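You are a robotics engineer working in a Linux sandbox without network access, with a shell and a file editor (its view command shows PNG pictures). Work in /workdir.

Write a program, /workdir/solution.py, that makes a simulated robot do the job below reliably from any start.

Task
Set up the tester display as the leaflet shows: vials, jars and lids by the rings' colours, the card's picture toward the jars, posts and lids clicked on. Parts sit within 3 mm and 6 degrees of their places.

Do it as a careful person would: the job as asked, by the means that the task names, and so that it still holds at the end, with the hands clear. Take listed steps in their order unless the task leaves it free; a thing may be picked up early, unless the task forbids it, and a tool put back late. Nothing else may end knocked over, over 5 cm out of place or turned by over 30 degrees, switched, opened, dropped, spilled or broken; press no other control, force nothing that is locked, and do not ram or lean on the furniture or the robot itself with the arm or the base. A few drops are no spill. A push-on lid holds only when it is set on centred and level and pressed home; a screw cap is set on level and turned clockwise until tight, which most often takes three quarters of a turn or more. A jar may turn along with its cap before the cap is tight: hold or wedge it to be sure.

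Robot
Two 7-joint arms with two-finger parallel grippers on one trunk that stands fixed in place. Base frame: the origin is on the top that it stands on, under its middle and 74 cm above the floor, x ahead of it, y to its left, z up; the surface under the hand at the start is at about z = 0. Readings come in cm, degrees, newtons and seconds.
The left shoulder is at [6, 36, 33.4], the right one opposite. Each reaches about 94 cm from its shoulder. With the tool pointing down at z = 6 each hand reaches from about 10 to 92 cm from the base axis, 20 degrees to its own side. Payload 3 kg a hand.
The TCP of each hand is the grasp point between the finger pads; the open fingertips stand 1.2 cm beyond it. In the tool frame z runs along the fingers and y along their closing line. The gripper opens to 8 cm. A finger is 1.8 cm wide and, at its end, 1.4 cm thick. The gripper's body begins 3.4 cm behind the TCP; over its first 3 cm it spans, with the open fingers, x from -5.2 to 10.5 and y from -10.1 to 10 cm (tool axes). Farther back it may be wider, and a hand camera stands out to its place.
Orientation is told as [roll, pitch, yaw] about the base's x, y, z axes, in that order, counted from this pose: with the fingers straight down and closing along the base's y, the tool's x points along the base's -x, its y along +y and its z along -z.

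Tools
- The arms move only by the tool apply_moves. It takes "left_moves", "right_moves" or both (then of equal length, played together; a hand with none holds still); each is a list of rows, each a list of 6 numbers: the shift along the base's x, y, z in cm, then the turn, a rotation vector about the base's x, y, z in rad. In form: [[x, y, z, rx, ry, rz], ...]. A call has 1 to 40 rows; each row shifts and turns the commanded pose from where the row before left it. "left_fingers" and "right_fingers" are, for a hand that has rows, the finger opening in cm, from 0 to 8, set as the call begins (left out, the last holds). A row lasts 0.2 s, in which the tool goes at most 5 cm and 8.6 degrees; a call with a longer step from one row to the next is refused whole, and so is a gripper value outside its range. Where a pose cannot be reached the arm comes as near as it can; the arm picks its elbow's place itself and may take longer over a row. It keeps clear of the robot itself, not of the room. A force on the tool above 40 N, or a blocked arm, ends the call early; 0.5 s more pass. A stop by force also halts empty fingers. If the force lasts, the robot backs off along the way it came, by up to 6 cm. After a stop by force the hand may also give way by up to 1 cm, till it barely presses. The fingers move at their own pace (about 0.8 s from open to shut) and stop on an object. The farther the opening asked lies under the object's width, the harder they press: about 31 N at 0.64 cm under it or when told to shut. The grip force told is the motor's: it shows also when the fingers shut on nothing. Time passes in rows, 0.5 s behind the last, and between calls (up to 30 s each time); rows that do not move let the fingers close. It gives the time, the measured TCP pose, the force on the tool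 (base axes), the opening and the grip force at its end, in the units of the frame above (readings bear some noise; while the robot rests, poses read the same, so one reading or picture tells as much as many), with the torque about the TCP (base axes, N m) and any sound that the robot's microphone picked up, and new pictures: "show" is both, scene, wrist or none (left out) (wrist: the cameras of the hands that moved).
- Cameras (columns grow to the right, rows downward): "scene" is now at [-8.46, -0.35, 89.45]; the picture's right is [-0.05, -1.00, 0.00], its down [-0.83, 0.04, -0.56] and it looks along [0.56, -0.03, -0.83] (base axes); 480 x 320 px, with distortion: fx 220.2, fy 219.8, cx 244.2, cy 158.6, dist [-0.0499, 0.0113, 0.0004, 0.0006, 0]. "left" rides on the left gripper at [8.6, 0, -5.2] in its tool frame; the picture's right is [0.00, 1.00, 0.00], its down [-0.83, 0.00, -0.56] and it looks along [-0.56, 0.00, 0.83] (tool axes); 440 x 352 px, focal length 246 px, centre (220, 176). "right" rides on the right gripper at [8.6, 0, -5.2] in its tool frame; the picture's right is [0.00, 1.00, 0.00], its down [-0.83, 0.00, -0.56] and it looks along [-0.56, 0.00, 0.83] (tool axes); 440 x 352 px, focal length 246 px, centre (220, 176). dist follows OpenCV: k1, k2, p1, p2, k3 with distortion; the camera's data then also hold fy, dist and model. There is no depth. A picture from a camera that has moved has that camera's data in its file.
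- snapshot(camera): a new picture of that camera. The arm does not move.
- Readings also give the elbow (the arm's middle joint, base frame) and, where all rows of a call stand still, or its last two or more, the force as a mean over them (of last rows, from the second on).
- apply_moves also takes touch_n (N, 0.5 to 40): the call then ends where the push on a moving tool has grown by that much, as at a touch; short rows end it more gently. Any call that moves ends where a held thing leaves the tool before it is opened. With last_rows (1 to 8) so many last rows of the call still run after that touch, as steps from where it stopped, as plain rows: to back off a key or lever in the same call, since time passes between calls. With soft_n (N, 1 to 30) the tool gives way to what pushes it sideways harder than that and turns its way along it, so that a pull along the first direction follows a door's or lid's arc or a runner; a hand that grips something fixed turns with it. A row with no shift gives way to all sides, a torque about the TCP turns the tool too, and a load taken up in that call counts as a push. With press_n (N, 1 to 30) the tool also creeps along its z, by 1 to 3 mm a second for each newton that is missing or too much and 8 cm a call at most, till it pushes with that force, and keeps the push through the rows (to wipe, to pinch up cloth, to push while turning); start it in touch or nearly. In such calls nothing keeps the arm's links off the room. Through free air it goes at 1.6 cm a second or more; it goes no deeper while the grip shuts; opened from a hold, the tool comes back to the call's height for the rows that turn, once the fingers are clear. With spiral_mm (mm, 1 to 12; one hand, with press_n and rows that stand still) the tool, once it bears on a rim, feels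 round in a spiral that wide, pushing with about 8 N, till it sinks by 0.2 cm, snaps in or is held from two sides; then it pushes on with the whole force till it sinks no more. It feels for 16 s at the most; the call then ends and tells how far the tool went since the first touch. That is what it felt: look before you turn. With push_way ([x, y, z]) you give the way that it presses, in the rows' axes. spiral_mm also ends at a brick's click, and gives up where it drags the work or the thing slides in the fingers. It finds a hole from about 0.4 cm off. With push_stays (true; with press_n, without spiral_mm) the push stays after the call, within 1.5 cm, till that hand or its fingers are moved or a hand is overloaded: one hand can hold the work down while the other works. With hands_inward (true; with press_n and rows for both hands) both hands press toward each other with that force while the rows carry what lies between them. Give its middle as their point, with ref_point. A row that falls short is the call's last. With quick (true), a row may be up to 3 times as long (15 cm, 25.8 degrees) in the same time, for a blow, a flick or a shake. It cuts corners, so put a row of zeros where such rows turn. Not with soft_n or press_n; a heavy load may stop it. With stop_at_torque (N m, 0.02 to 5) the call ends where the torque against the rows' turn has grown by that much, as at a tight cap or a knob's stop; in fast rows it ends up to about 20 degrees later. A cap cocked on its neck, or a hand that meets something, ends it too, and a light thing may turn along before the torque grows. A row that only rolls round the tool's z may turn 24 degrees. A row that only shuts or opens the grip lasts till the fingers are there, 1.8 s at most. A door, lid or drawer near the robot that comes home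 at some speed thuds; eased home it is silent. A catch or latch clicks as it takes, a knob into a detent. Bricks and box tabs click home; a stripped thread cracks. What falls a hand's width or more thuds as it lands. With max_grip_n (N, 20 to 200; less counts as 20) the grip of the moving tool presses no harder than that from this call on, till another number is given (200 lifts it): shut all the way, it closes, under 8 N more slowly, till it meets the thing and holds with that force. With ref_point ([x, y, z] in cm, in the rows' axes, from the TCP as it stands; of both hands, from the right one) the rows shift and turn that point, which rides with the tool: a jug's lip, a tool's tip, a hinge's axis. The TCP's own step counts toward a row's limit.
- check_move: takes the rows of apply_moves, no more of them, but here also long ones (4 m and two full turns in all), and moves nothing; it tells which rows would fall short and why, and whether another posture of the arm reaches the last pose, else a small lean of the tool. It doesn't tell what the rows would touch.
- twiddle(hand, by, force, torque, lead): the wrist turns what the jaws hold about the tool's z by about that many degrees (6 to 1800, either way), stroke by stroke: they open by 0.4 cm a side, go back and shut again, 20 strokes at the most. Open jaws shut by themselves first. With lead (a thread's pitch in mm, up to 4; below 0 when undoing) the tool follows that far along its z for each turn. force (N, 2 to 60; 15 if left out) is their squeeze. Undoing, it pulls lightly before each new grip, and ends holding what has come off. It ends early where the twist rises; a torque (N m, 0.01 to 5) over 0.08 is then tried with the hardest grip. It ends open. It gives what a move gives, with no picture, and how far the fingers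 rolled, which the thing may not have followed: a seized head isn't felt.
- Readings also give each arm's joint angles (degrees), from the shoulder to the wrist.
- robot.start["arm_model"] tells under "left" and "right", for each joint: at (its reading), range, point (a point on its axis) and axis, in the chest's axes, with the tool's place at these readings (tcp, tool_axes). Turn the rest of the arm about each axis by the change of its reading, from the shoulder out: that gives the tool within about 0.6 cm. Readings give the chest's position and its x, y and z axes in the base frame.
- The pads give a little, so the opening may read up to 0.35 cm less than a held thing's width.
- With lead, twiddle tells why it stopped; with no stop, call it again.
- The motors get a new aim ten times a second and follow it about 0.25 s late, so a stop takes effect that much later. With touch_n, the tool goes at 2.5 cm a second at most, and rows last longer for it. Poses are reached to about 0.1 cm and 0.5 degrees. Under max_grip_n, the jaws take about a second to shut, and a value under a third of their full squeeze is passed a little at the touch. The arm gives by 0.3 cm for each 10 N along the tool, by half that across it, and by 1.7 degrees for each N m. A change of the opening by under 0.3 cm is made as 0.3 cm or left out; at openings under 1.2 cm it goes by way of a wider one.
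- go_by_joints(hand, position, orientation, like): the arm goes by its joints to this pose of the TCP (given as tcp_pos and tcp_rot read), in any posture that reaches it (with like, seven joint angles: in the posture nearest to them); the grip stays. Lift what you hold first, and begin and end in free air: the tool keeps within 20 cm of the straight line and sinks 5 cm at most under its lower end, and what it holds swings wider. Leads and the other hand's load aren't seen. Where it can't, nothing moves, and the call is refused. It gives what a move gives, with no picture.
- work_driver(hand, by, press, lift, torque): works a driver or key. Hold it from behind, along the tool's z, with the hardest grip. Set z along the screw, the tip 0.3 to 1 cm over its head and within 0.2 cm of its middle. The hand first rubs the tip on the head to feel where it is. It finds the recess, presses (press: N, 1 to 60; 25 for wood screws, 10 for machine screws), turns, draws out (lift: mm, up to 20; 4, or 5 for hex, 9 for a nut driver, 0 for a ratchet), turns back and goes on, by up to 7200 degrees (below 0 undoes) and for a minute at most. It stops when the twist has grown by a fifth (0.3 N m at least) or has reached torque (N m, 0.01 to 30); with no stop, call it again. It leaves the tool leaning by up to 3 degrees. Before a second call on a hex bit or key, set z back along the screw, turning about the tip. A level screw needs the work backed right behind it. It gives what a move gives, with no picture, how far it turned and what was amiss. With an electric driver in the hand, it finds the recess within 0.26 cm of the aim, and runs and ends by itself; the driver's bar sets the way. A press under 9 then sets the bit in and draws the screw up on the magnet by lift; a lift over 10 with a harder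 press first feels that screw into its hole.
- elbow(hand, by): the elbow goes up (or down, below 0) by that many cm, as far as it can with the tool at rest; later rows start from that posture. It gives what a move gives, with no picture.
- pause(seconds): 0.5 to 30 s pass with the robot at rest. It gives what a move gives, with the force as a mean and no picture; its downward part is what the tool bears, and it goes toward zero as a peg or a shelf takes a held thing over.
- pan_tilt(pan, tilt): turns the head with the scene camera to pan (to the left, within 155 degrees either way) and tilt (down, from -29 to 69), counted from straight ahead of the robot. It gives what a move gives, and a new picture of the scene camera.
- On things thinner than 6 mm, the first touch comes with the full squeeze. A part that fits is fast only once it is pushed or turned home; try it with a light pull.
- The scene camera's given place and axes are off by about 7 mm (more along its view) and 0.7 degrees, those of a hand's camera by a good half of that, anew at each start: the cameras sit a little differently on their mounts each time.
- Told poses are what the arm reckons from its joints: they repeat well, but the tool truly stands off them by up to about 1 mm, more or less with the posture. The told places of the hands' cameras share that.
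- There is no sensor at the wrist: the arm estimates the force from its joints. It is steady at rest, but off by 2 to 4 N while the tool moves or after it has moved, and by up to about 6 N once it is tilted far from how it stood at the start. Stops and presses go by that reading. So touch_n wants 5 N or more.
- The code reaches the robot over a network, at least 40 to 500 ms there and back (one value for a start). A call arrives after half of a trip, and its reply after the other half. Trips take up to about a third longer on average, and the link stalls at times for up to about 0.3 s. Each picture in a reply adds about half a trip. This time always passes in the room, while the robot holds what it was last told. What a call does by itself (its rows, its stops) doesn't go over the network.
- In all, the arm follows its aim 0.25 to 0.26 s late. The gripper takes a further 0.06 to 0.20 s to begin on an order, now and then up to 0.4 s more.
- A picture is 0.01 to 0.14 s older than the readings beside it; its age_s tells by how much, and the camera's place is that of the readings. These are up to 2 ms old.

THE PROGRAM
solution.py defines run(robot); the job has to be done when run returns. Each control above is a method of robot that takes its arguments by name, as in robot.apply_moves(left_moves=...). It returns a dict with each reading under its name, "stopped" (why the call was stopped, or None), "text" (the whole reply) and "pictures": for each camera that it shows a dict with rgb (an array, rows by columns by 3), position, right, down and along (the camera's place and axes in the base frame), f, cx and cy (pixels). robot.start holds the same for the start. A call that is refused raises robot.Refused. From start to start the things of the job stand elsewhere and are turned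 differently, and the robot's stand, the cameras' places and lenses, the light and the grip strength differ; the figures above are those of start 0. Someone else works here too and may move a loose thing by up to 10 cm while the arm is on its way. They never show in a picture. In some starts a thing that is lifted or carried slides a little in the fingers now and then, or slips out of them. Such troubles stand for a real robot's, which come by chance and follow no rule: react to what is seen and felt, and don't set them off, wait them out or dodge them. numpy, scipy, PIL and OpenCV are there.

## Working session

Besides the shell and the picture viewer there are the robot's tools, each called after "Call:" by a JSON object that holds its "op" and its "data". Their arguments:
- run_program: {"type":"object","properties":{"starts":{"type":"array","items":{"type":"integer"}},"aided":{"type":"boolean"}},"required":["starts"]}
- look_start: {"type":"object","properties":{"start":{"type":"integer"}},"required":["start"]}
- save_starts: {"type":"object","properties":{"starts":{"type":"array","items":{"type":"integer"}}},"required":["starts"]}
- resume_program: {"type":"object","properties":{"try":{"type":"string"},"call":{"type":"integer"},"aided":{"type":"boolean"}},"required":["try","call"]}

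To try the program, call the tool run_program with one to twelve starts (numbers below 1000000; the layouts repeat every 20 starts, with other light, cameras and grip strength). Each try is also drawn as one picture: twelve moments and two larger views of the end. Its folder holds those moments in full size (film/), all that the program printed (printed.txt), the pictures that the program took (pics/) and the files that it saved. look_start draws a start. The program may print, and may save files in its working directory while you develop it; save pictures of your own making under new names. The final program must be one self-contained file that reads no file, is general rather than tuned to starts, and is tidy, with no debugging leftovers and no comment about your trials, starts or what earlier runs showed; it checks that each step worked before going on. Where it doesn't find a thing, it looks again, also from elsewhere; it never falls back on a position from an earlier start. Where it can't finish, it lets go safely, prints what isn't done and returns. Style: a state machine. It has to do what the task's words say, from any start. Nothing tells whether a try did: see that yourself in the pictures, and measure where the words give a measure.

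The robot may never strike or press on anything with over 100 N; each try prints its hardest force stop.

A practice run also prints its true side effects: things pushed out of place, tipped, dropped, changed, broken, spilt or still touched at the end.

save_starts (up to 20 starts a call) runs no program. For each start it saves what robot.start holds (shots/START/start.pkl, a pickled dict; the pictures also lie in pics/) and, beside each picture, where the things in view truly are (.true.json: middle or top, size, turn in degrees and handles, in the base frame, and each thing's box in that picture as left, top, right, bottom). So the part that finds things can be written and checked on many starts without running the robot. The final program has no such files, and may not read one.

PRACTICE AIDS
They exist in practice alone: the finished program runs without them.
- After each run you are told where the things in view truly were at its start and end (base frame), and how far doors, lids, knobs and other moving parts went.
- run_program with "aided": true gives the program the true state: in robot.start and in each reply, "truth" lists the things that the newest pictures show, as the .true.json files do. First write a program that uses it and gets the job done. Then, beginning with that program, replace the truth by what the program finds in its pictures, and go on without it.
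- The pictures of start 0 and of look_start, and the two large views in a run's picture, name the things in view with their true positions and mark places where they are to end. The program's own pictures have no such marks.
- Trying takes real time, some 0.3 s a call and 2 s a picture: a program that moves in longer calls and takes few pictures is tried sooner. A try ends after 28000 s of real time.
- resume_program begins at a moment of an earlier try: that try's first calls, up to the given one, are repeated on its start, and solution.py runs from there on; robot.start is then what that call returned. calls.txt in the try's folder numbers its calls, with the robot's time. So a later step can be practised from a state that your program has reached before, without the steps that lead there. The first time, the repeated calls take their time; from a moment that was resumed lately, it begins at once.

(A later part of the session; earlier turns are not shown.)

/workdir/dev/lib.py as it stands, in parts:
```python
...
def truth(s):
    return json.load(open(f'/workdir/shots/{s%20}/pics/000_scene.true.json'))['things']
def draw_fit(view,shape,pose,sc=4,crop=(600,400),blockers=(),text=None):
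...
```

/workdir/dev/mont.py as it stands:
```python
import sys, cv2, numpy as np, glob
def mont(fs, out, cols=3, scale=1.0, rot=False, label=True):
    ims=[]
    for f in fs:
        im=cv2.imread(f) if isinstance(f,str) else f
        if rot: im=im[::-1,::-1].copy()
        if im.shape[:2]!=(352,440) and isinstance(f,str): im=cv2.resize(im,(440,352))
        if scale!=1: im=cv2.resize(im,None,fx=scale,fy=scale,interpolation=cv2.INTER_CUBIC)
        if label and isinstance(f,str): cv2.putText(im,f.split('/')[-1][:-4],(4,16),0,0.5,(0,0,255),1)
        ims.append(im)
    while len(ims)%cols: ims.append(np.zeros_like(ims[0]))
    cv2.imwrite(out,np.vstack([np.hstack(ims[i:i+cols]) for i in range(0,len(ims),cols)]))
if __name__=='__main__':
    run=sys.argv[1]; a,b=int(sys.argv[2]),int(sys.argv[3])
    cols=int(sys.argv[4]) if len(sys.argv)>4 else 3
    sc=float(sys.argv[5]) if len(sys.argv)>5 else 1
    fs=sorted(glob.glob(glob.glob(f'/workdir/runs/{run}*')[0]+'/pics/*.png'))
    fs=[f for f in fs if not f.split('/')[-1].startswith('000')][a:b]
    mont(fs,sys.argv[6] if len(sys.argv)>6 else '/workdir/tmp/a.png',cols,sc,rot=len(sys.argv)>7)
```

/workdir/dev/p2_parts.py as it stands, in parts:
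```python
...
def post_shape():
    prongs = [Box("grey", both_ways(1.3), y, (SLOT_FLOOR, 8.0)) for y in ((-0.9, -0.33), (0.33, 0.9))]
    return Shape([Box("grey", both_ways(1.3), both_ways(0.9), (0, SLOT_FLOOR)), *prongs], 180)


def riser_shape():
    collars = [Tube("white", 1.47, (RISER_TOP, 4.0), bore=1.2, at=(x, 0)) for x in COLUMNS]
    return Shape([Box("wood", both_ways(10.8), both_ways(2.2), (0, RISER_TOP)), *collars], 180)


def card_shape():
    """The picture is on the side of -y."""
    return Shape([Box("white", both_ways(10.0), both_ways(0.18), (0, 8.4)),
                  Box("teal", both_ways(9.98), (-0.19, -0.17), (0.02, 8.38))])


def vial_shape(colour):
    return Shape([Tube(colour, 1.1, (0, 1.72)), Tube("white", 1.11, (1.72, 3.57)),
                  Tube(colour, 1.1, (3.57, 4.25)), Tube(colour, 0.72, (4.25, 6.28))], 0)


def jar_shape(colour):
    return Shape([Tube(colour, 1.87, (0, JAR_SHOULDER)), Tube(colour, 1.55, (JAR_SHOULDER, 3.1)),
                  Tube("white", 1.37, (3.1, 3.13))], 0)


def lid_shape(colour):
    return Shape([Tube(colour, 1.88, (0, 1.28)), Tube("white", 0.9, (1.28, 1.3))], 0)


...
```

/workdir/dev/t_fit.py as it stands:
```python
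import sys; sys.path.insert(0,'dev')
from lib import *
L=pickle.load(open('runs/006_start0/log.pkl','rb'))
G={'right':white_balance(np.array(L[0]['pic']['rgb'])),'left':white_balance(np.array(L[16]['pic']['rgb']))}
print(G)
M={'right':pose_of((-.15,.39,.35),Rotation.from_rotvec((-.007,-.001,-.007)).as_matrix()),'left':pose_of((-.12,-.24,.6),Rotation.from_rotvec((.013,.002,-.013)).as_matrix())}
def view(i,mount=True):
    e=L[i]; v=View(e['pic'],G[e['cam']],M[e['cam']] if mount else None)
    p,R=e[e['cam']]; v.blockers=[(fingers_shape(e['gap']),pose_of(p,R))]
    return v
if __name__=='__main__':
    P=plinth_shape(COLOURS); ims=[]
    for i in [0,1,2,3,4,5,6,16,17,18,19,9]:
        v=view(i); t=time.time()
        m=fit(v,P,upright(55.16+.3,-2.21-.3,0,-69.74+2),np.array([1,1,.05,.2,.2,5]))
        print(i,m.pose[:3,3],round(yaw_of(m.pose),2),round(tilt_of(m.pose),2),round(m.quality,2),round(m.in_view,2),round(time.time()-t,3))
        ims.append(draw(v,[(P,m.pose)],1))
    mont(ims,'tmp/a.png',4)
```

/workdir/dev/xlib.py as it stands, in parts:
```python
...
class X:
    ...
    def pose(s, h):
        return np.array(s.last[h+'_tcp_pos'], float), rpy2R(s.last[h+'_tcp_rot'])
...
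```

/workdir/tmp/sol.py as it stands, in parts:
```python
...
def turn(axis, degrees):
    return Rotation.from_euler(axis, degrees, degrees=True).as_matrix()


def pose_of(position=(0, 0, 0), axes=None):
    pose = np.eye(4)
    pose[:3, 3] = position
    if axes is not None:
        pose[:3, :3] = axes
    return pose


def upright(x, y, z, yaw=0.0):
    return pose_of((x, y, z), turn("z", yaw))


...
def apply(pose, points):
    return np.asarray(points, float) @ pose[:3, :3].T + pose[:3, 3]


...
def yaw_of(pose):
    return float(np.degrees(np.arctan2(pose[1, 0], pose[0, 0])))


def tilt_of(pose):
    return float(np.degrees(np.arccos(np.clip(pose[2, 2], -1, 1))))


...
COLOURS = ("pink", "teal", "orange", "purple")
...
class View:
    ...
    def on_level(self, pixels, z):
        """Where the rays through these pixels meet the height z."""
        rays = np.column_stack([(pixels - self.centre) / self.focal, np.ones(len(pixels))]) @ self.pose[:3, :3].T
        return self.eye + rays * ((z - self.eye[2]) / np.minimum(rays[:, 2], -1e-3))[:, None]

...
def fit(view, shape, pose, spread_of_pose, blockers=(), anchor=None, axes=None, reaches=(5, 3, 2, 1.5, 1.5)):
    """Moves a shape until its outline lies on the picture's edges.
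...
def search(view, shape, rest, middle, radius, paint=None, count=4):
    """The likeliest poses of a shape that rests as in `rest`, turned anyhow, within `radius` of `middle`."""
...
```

```bash
cd /workdir; cat > dev/t_parts.py <<'E'
import sys; sys.path.insert(0,'dev')
from lib import *
from t_fit import view,L
S={'post':(post_shape(),None),'riser':(riser_shape(),'wood'),'card':(card_shape(),None)}
for c in COLOURS:
    S[c+' vial']=(vial_shape(c),c); S[c+' jar']=(jar_shape(c),c); S[c+' lid']=(lid_shape(c),c)
def tname(n):
    w=n.split()
    if 'post' in n: return 'post'
    if 'riser' in n: return 'riser'
    if 'card' in n: return 'card'
    if 'plinth' in n: return 'plinth'
    return w[0]+' '+w[-1]
T=[(tname(t['name']),np.array(t['centre'])) for t in truth(0)]+[('purple lid',np.array([45,18,1.3]))]
for i in map(int,sys.argv[1:]):
    v=view(i); items=[]
    mid=v.on_level(v.centre[None],0)[0]; rad=np.linalg.norm(mid-v.eye)*1.2
    print('view',i,L[i]['tag'],mid,rad)
    for n,(sh,paint) in S.items():
        t0=time.time()
        rests=[upright(0,0,.3)]
        if 'vial' in n: rests.append(pose_of((0,0,1.4),turn('x',90)))
        ms=[fit(v,sh,q,np.array([1,1,.4,3,3,10])) for r in rests for q in search(v,sh,r,mid,rad,paint,count=3)]
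        ms.sort(key=lambda m:-m.quality*min(1,m.in_view/.7))
        out=[]
        for m in ms[:3]:
            c=apply(m.pose,sh.middle); d,nm=min((np.linalg.norm(c-p),k) for k,p in T)
            out.append(f"{'OK ' if nm==n and d<1.5 else '-- '}{nm[:11]:11s} d{d:4.1f} q{m.quality:.2f} v{m.in_view:.2f} t{tilt_of(m.pose):3.0f}")
        print(f'  {n:12s} {time.time()-t0:.1f}s',' | '.join(out))
E
python3 dev/t_parts.py 4 9 11 14 20 24
```

```text
{'right': array([1.01, 1.02, 1.  ]), 'left': array([1.  , 1.03, 1.04])}
view 4 plinth [55.13 -0.47  0.  ] 33.3820899193536
  post         1.2s -- purple jar  d 2.2 q0.50 v0.73 t  2 | -- purple lid  d 9.3 q0.33 v1.00 t  1 | -- orange jar  d 2.4 q0.33 v1.00 t 10
  riser        1.6s -- teal lid    d 3.0 q0.21 v0.64 t  3 | -- pink lid    d 3.3 q0.18 v0.87 t  6 | -- purple lid  d 2.2 q0.16 v0.83 t  1
  card         2.3s -- plinth      d 6.1 q0.52 v0.91 t  6 | -- orange jar  d 3.3 q0.27 v0.83 t  3 | -- pink jar    d 9.4 q0.07 v0.93 t  2
  pink vial    1.5s -- pink lid    d 1.7 q0.46 v1.00 t 83 | -- teal lid    d17.4 q0.39 v0.81 t  6 | -- pink lid    d 1.4 q0.39 v1.00 t 88
  pink jar     0.1s -- purple jar  d 0.4 q0.64 v1.00 t  1 | -- pink lid    d 3.2 q0.45 v1.00 t  3 | -- orange jar  d 0.2 q0.10 v1.00 t  2
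  pink lid     0.1s OK pink lid    d 0.7 q1.00 v1.00 t  1 | -- purple lid  d 1.5 q0.18 v1.00 t  1 | -- teal lid    d 0.3 q0.09 v1.00 t  1
  teal vial    1.3s -- teal jar    d 2.9 q0.42 v1.00 t 85 | -- teal jar    d 2.8 q0.37 v1.00 t 96 | -- plinth      d 6.1 q0.27 v1.00 t  7
  teal jar     0.1s OK teal jar    d 0.4 q1.00 v1.00 t  1 | -- plinth      d 5.5 q0.37 v1.00 t  7 | -- plinth      d 8.1 q0.08 v1.00 t  3
  teal lid     0.1s OK teal lid    d 0.3 q1.00 v1.00 t  1 | -- teal jar    d 1.3 q0.14 v1.00 t  1 | -- pink lid    d 0.7 q0.09 v1.00 t  1
  orange vial  1.3s -- orange lid  d 1.8 q0.45 v1.00 t 89 | -- orange jar  d 1.4 q0.41 v1.00 t 79 | -- orange jar  d 2.1 q0.38 v1.00 t 94
  orange jar   0.1s OK orange jar  d 0.2 q0.94 v1.00 t  2 | -- orange lid  d 4.3 q0.25 v1.00 t  1 | -- purple jar  d 0.4 q0.11 v1.00 t  1
  orange lid   0.1s OK orange lid  d 0.4 q0.88 v1.00 t  1 | -- pink lid    d 0.6 q0.09 v1.00 t  1 | -- teal lid    d 0.3 q0.09 v1.00 t  1
  purple vial  0.9s -- purple jar  d 3.6 q0.54 v1.00 t 92 | -- purple jar  d 3.1 q0.44 v1.00 t 88 | -- purple jar  d 2.4 q0.39 v1.00 t 90
  purple jar   0.1s OK purple jar  d 0.4 q0.80 v1.00 t  1 | -- plinth      d10.8 q0.52 v1.00 t  6 | -- orange jar  d 0.2 q0.10 v1.00 t  2
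  purple lid   0.1s OK purple lid  d 1.5 q0.90 v1.00 t  1 | -- purple jar  d 3.7 q0.43 v1.00 t  3 | -- orange jar  d 1.2 q0.04 v1.00 t  3
view 9 riser [ 52.84 -23.21   0.  ] 39.98254554205102
  post         1.2s -- card        d 6.4 q0.28 v1.00 t  4 | -- card        d 1.6 q0.23 v1.00 t  2 | -- card        d 2.9 q0.12 v0.95 t  3
  riser        1.4s -- purple vial d 8.2 q0.26 v0.93 t  8 | -- purple vial d 7.2 q0.26 v0.69 t  4 | -- pink vial   d 7.6 q0.21 v0.93 t  8
  card         2.3s -- card        d 2.8 q0.50 v0.82 t  3 | -- orange jar  d 8.2 q0.12 v0.15 t  0 | -- orange vial d22.8 q0.00 v0.00 t  2
  pink vial    1.3s OK pink vial   d 0.1 q0.95 v0.99 t  1 | -- plinth      d 9.7 q0.46 v1.00 t 87 | -- purple lid  d10.7 q0.46 v0.89 t 90
  pink jar     0.1s -- orange vial d 8.0 q0.45 v1.00 t  4 | -- plinth      d10.0 q0.33 v1.00 t  5 | -- purple lid  d 6.7 q0.22 v0.93 t  5
  pink lid     0.1s -- plinth      d11.3 q0.28 v1.00 t  4 | -- purple lid  d 2.2 q0.20 v0.91 t  3 | -- plinth      d 6.4 q0.05 v1.00 t  4
  teal vial    0.7s OK teal vial   d 0.6 q0.95 v0.60 t  0 | -- plinth      d 6.3 q0.50 v1.00 t 89 | -- plinth      d 7.7 q0.44 v1.00 t 89
  teal jar     0.1s -- plinth      d 8.3 q0.43 v1.00 t  4 | -- plinth      d10.0 q0.18 v1.00 t  5 | -- plinth      d10.5 q0.05 v1.00 t  4
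  teal lid     0.0s -- plinth      d 6.5 q0.45 v1.00 t  5 | -- teal vial   d 2.2 q0.26 v0.67 t  5 | -- plinth      d11.4 q0.06 v1.00 t  5
  orange vial  1.2s OK orange vial d 0.7 q0.88 v1.00 t 90 | -- orange vial d 1.7 q0.81 v1.00 t 91 | OK orange vial d 1.4 q0.81 v1.00 t 91
  orange jar   0.1s -- plinth      d10.5 q0.23 v1.00 t  4 | -- purple lid  d 6.8 q0.13 v0.82 t  1 | -- plinth      d 8.5 q0.10 v1.00 t  5
  orange lid   0.1s -- plinth      d 4.8 q0.37 v1.00 t  3 | -- orange vial d 0.1 q0.32 v1.00 t  6 | -- purple lid  d 2.0 q0.12 v0.91 t  1
  purple vial  1.1s OK purple vial d 0.4 q0.93 v1.00 t  0 | -- purple lid  d 3.5 q0.71 v1.00 t 84 | -- purple lid  d 2.2 q0.69 v1.00 t 94
  purple jar   0.1s -- purple lid  d 6.7 q0.59 v0.84 t  6 | -- purple vial d 8.1 q0.32 v1.00 t  1 | -- riser       d12.7 q0.31 v1.00 t  4
  purple lid   0.1s OK purple lid  d 1.2 q0.86 v0.91 t  0 | -- plinth      d 9.2 q0.51 v1.00 t  3 | -- purple vial d24.2 q0.16 v1.00 t  1
view 11 vial [ 69.2  -30.54   0.  ] 28.206312887428897
  post         0.9s -- pink vial   d 3.9 q0.29 v1.00 t  4 | -- pink vial   d 4.3 q0.25 v1.00 t  2 | -- pink vial   d 5.0 q0.22 v1.00 t  2
  riser        1.4s -- pink vial   d24.6 q0.23 v0.68 t  1 | -- purple vial d24.6 q0.20 v0.85 t  2 | -- purple vial d17.8 q0.18 v1.00 t  1
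  card         2.3s -- orange vial d21.9 q0.52 v0.14 t  0 | -- orange vial d15.7 q0.18 v0.36 t  2 | -- orange vial d10.3 q0.02 v0.58 t  1
  pink vial    0.5s OK pink vial   d 0.1 q0.92 v1.00 t  0 | -- pink vial   d 4.8 q0.32 v1.00 t 87 | -- pink vial   d 5.0 q0.32 v1.00 t 87
  pink jar     0.1s -- pink vial   d26.9 q0.08 v0.51 t  4 | -- pink vial   d 4.2 q0.03 v1.00 t  2 | -- pink vial   d27.3 q0.00 v0.00 t  0
  pink lid     0.1s -- pink vial   d 2.8 q0.28 v1.00 t 10 | -- pink vial   d 3.5 q0.04 v1.00 t  0 | -- pink vial   d 3.7 q0.03 v1.00 t  2
  teal vial    0.2s -- teal vial   d 2.7 q0.37 v0.59 t 91 | -- teal vial   d 2.6 q0.23 v0.62 t 90 | -- teal vial   d 2.5 q0.22 v0.66 t 92
  teal jar     0.1s -- teal vial   d 3.1 q0.05 v1.00 t  3 | -- teal vial   d 2.6 q0.05 v0.55 t  2 | -- teal vial   d 4.1 q0.05 v0.44 t  0
  teal lid     0.0s -- teal vial   d 3.5 q0.19 v0.65 t  1 | -- teal vial   d 5.6 q0.01 v0.38 t  0 | -- teal vial   d 7.2 q0.00 v0.53 t  0
  orange vial  1.4s OK orange vial d 0.1 q0.91 v1.00 t 92 | OK orange vial d 0.1 q0.91 v1.00 t 92 | OK orange vial d 1.0 q0.57 v1.00 t 88
  orange jar   0.1s -- pink vial   d14.5 q0.17 v1.00 t  9 | -- pink vial   d14.5 q0.08 v1.00 t  3 | -- purple vial d15.5 q0.08 v1.00 t  1
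  orange lid   0.1s -- pink vial   d14.3 q0.32 v0.72 t  3 | -- purple vial d15.5 q0.21 v1.00 t  4 | -- pink vial   d14.8 q0.20 v1.00 t  3
  purple vial  0.5s OK purple vial d 0.1 q0.93 v1.00 t  0 | -- purple vial d 6.4 q0.35 v1.00 t 91 | -- purple vial d 6.3 q0.35 v1.00 t 92
  purple jar   0.1s -- purple vial d 3.7 q0.17 v1.00 t  5 | -- purple vial d 3.7 q0.03 v1.00 t  0 | -- pink vial   d27.6 q0.00 v0.00 t  0
  purple lid   0.1s -- purple vial d 2.0 q0.26 v1.00 t  2 | -- purple vial d 2.7 q0.18 v1.00 t  4 | -- purple vial d 3.0 q0.17 v1.00 t  5
view 14 card [ 29.14 -32.39   0.  ] 43.60360926018486
  post         1.5s -- riser       d 2.6 q0.25 v0.96 t  4 | -- riser       d 4.3 q0.24 v0.69 t  1 | -- riser       d 4.3 q0.19 v0.82 t  1
  riser        1.3s OK riser       d 0.6 q0.34 v0.70 t  2 | -- card        d 7.7 q0.25 v1.00 t  5 | -- card        d11.8 q0.00 v1.00 t 14
  card         2.4s -- card        d40.2 q0.35 v1.00 t  4 | -- card        d47.3 q0.00 v0.00 t  0 | -- card        d50.8 q0.00 v0.00 t  0
  pink vial    0.3s -- card        d25.1 q0.25 v1.00 t  4 | -- card        d29.2 q0.26 v0.58 t 91 | -- card        d20.3 q0.19 v1.00 t  4
  pink jar     0.1s -- card        d27.3 q0.29 v1.00 t  4 | -- card        d28.4 q0.06 v1.00 t  4 | -- card        d26.9 q0.04 v0.56 t  1
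  pink lid     0.0s -- card        d26.2 q0.16 v1.00 t  7 | -- card        d29.7 q0.04 v0.56 t  1 | -- card        d28.7 q0.03 v1.00 t  1
  teal vial    1.2s -- card        d 6.5 q0.46 v1.00 t 86 | -- card        d 7.7 q0.40 v1.00 t  5 | -- card        d 6.8 q0.39 v1.00 t 89
  teal jar     0.1s -- card        d10.9 q0.52 v1.00 t  7 | -- card        d 6.5 q0.50 v1.00 t  9 | -- card        d 7.1 q0.40 v1.00 t  7
  teal lid     0.1s -- card        d 8.2 q0.57 v1.00 t  1 | -- card        d17.7 q0.44 v1.00 t  6 | -- card        d 3.9 q0.22 v1.00 t  3
  orange vial  0.3s -- card        d26.2 q0.19 v1.00 t 89 | -- card        d22.9 q0.16 v1.00 t  4 | -- teal lid    d30.3 q0.14 v1.00 t 88
  orange jar   0.1s -- card        d28.6 q0.09 v1.00 t  5 | -- teal lid    d30.3 q0.05 v1.00 t  1 | -- card        d27.1 q0.05 v0.55 t  1
  orange lid   0.0s -- card        d26.1 q0.24 v1.00 t  5 | -- card        d29.7 q0.07 v0.56 t  1 | -- card        d25.9 q0.03 v1.00 t  0
  purple vial  0.3s -- card        d24.1 q0.24 v1.00 t 90 | -- card        d27.3 q0.17 v1.00 t  1 | -- card        d29.1 q0.18 v0.64 t 90
  purple jar   0.1s -- card        d28.6 q0.20 v1.00 t  5 | -- card        d25.0 q0.15 v1.00 t  4 | -- teal lid    d30.3 q0.06 v1.00 t  1
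  purple lid   0.0s -- card        d29.3 q0.13 v0.59 t  1 | -- teal lid    d29.3 q0.08 v1.00 t  6 | -- teal lid    d30.7 q0.04 v1.00 t  5
view 20 post [51.87 32.87  0.  ] 27.60777269500261
  post         0.8s OK post        d 0.4 q0.79 v1.00 t  1 | OK post        d 0.3 q0.53 v1.00 t  2 | -- post        d 3.5 q0.40 v1.00 t  4
  riser        1.2s -- pink jar    d 8.2 q0.26 v0.39 t  2 | -- orange jar  d 7.1 q0.13 v0.82 t 12 | -- orange jar  d 1.2 q0.11 v0.91 t  6
  card         1.9s -- purple jar  d 2.5 q0.33 v0.94 t  2 | -- orange lid  d 4.2 q0.06 v0.56 t  2 | -- teal jar    d 2.5 q0.01 v0.57 t  1
  pink vial    1.3s -- pink lid    d 0.6 q0.42 v1.00 t 86 | -- purple lid  d 8.1 q0.40 v0.81 t  6 | -- pink lid    d 0.2 q0.33 v1.00 t 93
  pink jar     0.1s OK pink jar    d 0.1 q0.94 v0.60 t  1 | -- purple lid  d 9.9 q0.29 v1.00 t  4 | -- orange jar  d 0.1 q0.04 v1.00 t  1
  pink lid     0.1s OK pink lid    d 0.1 q0.86 v1.00 t  1 | -- purple lid  d 1.9 q0.52 v1.00 t  0 | -- pink jar    d 1.1 q0.20 v0.76 t  2
  teal vial    0.6s -- teal jar    d 2.4 q0.28 v1.00 t 88 | -- teal jar    d 3.1 q0.25 v1.00 t 92 | -- teal jar    d 1.5 q0.22 v1.00 t 87
  teal jar     0.1s OK teal jar    d 0.0 q0.93 v1.00 t  1 | -- pink jar    d 0.1 q0.09 v0.61 t  1 | -- purple lid  d 9.7 q0.05 v1.00 t  5
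  teal lid     0.1s -- teal jar    d 0.7 q0.34 v1.00 t  3 | -- pink jar    d 1.1 q0.05 v0.77 t  1 | OK teal lid    d 0.9 q0.00 v0.00 t  0
  orange vial  0.8s -- orange lid  d 0.6 q0.29 v1.00 t 88 | -- purple jar  d 2.4 q0.25 v1.00 t  4 | -- orange lid  d 0.1 q0.25 v1.00 t 93
  orange jar   0.1s OK orange jar  d 0.1 q0.88 v1.00 t  1 | -- orange lid  d 3.0 q0.12 v1.00 t  4 | -- pink lid    d 0.8 q0.03 v1.00 t  2
  orange lid   0.1s OK orange lid  d 0.1 q0.87 v1.00 t  1 | -- orange jar  d 1.6 q0.10 v1.00 t  3 | -- pink lid    d 0.1 q0.09 v1.00 t  1
  purple vial  0.6s -- purple lid  d 1.0 q0.36 v1.00 t 87 | -- purple lid  d 1.4 q0.34 v1.00 t 91 | -- purple lid  d 1.6 q0.33 v1.00 t 94
  purple jar   0.1s OK purple jar  d 0.0 q0.56 v1.00 t  0 | -- purple lid  d 1.9 q0.43 v1.00 t  4 | -- purple lid  d 1.4 q0.15 v1.00 t  2
  purple lid   0.1s -- purple lid  d 1.9 q0.96 v1.00 t  0 | -- purple jar  d 1.7 q0.05 v1.00 t  2 | -- purple jar  d 1.7 q0.03 v1.00 t  3
view 24 jar [48.55 23.99  0.  ] 25.62420329738131
  post         0.8s -- pink lid    d 3.2 q0.10 v0.92 t  5 | -- pink lid    d 4.0 q0.08 v0.71 t  1 | -- teal lid    d 3.5 q0.07 v0.91 t  2
  riser        1.1s -- pink jar    d10.7 q0.12 v0.67 t  2 | -- teal jar    d 2.1 q0.10 v0.94 t  5 | -- post        d 3.3 q0.10 v0.87 t  4
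  card         2.0s -- post        d 0.6 q0.08 v0.52 t  1 | -- post        d 1.7 q0.01 v0.44 t  3 | -- post        d 4.6 q0.00 v0.33 t  1
  pink vial    0.9s -- teal jar    d 5.1 q0.29 v1.00 t  7 | -- teal jar    d 6.0 q0.28 v1.00 t  6 | -- pink lid    d 0.9 q0.23 v0.91 t 96
  pink jar     0.1s OK pink jar    d 0.3 q0.91 v1.00 t  1 | -- purple jar  d 0.2 q0.32 v1.00 t  0 | -- purple lid  d 1.2 q0.05 v1.00 t 10
  pink lid     0.1s OK pink lid    d 0.2 q0.80 v0.88 t  4 | -- purple lid  d 1.7 q0.28 v1.00 t  2 | -- pink jar    d 0.9 q0.11 v1.00 t  2
  teal vial    0.6s -- teal lid    d 0.9 q0.20 v0.92 t 95 | -- teal lid    d 0.9 q0.18 v0.84 t 96 | -- teal jar    d 2.9 q0.17 v1.00 t  6
  teal jar     0.1s OK teal jar    d 0.2 q0.94 v1.00 t  0 | -- teal lid    d 1.4 q0.20 v0.95 t  4 | -- teal jar    d 3.9 q0.12 v1.00 t  5
  teal lid     0.1s OK teal lid    d 0.1 q0.89 v0.92 t  1 | -- teal jar    d 3.2 q0.13 v1.00 t  5 | -- teal jar    d 1.5 q0.09 v1.00 t  1
  orange vial  0.8s -- orange lid  d 0.5 q0.21 v1.00 t 94 | -- orange jar  d 2.0 q0.20 v1.00 t 86 | -- orange lid  d 0.6 q0.19 v1.00 t 94
  orange jar   0.1s OK orange jar  d 0.0 q0.73 v1.00 t  1 | -- pink lid    d 0.2 q0.10 v0.95 t 10 | -- purple jar  d 0.2 q0.03 v1.00 t  0
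  orange lid   0.1s OK orange lid  d 0.1 q0.94 v1.00 t  2 | -- orange jar  d 0.2 q0.25 v1.00 t  4 | -- pink lid    d 0.3 q0.08 v0.91 t  1
  purple vial  0.5s -- purple lid  d 2.2 q0.28 v1.00 t 94 | -- purple lid  d 2.4 q0.24 v1.00 t 92 | -- purple lid  d 2.1 q0.23 v1.00 t 94
  purple jar   0.1s OK purple jar  d 0.2 q0.86 v1.00 t  0 | -- purple lid  d 2.9 q0.37 v1.00 t  2 | -- purple jar  d 1.8 q0.05 v1.00 t  2
  purple lid   0.1s -- purple lid  d 1.8 q0.89 v1.00 t  2 | -- purple jar  d 1.2 q0.28 v1.00 t  4 | -- purple lid  d 3.6 q0.04 v1.00 t  1
```

```bash
cd /workdir; cat > dev/t_box.py <<'E'
import sys; sys.path.insert(0,'dev')
from lib import *
from t_fit import view,L
R,C,PO=riser_shape(),card_shape(),post_shape()
ims=[]
for sh,q,idx,sc in ((R,upright(48,-27.7,.6,134),(7,8,9,10,33,34),1.4),(C,upright(36.2,-32.5,.6,90),(7,9,14,15),1.4),(PO,upright(52,35.5,.6,90),(20,21,22,23,27,28),2.6)):
    for i in idx:
        v=view(i); m=fit(v,sh,q,np.array([.3,.3,.2,1,1,2]))
        print(i,m.pose[:3,3],round(yaw_of(m.pose),1),round(tilt_of(m.pose),1),round(m.quality,2),round(m.in_view,2))
        ims.append(draw_fit(v,sh,m.pose,sc,(480,440),text=f'{i} {m.quality:.2f}'))
mont(ims,'tmp/a.png',4)
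E
python3 dev/t_box.py
```

```text
{'right': array([1.01, 1.02, 1.  ]), 'left': array([1.  , 1.03, 1.04])}
7 [ 48.03 -27.77   0.64] 134.2 0.3 0.86 1.0
8 [ 48.   -27.76   0.69] 134.2 0.4 0.78 1.0
9 [ 47.95 -27.74   0.61] 134.1 0.2 0.73 1.0
10 [ 47.99 -27.71   0.64] 134.2 0.3 0.77 1.0
33 [ 48.09 -27.7    0.71] 134.2 0.1 0.59 0.54
34 [ 48.04 -27.76   0.7 ] 134.3 0.2 0.63 0.51
7 [ 36.33 -32.65   0.71] 90.6 0.3 0.63 0.77
9 [ 36.27 -32.38   0.83] 90.5 1.2 0.94 0.76
14 [ 36.55 -32.59   0.65] 90.5 1.8 0.68 1.0
15 [ 35.69 -32.57   0.91] 90.1 5.0 0.82 1.0
20 [51.93 35.43  0.56] 90.2 0.3 0.74 1.0
21 [51.91 35.53  0.56] 90.4 0.6 0.9 1.0
22 [51.97 35.44  0.56] 90.5 0.5 0.71 1.0
23 [51.93 35.44  0.56] 90.3 0.6 0.63 1.0
27 [51.91 35.36  0.65] 89.8 0.4 0.69 0.74
28 [51.92 35.32  0.51] 90.6 0.3 0.55 0.76
```

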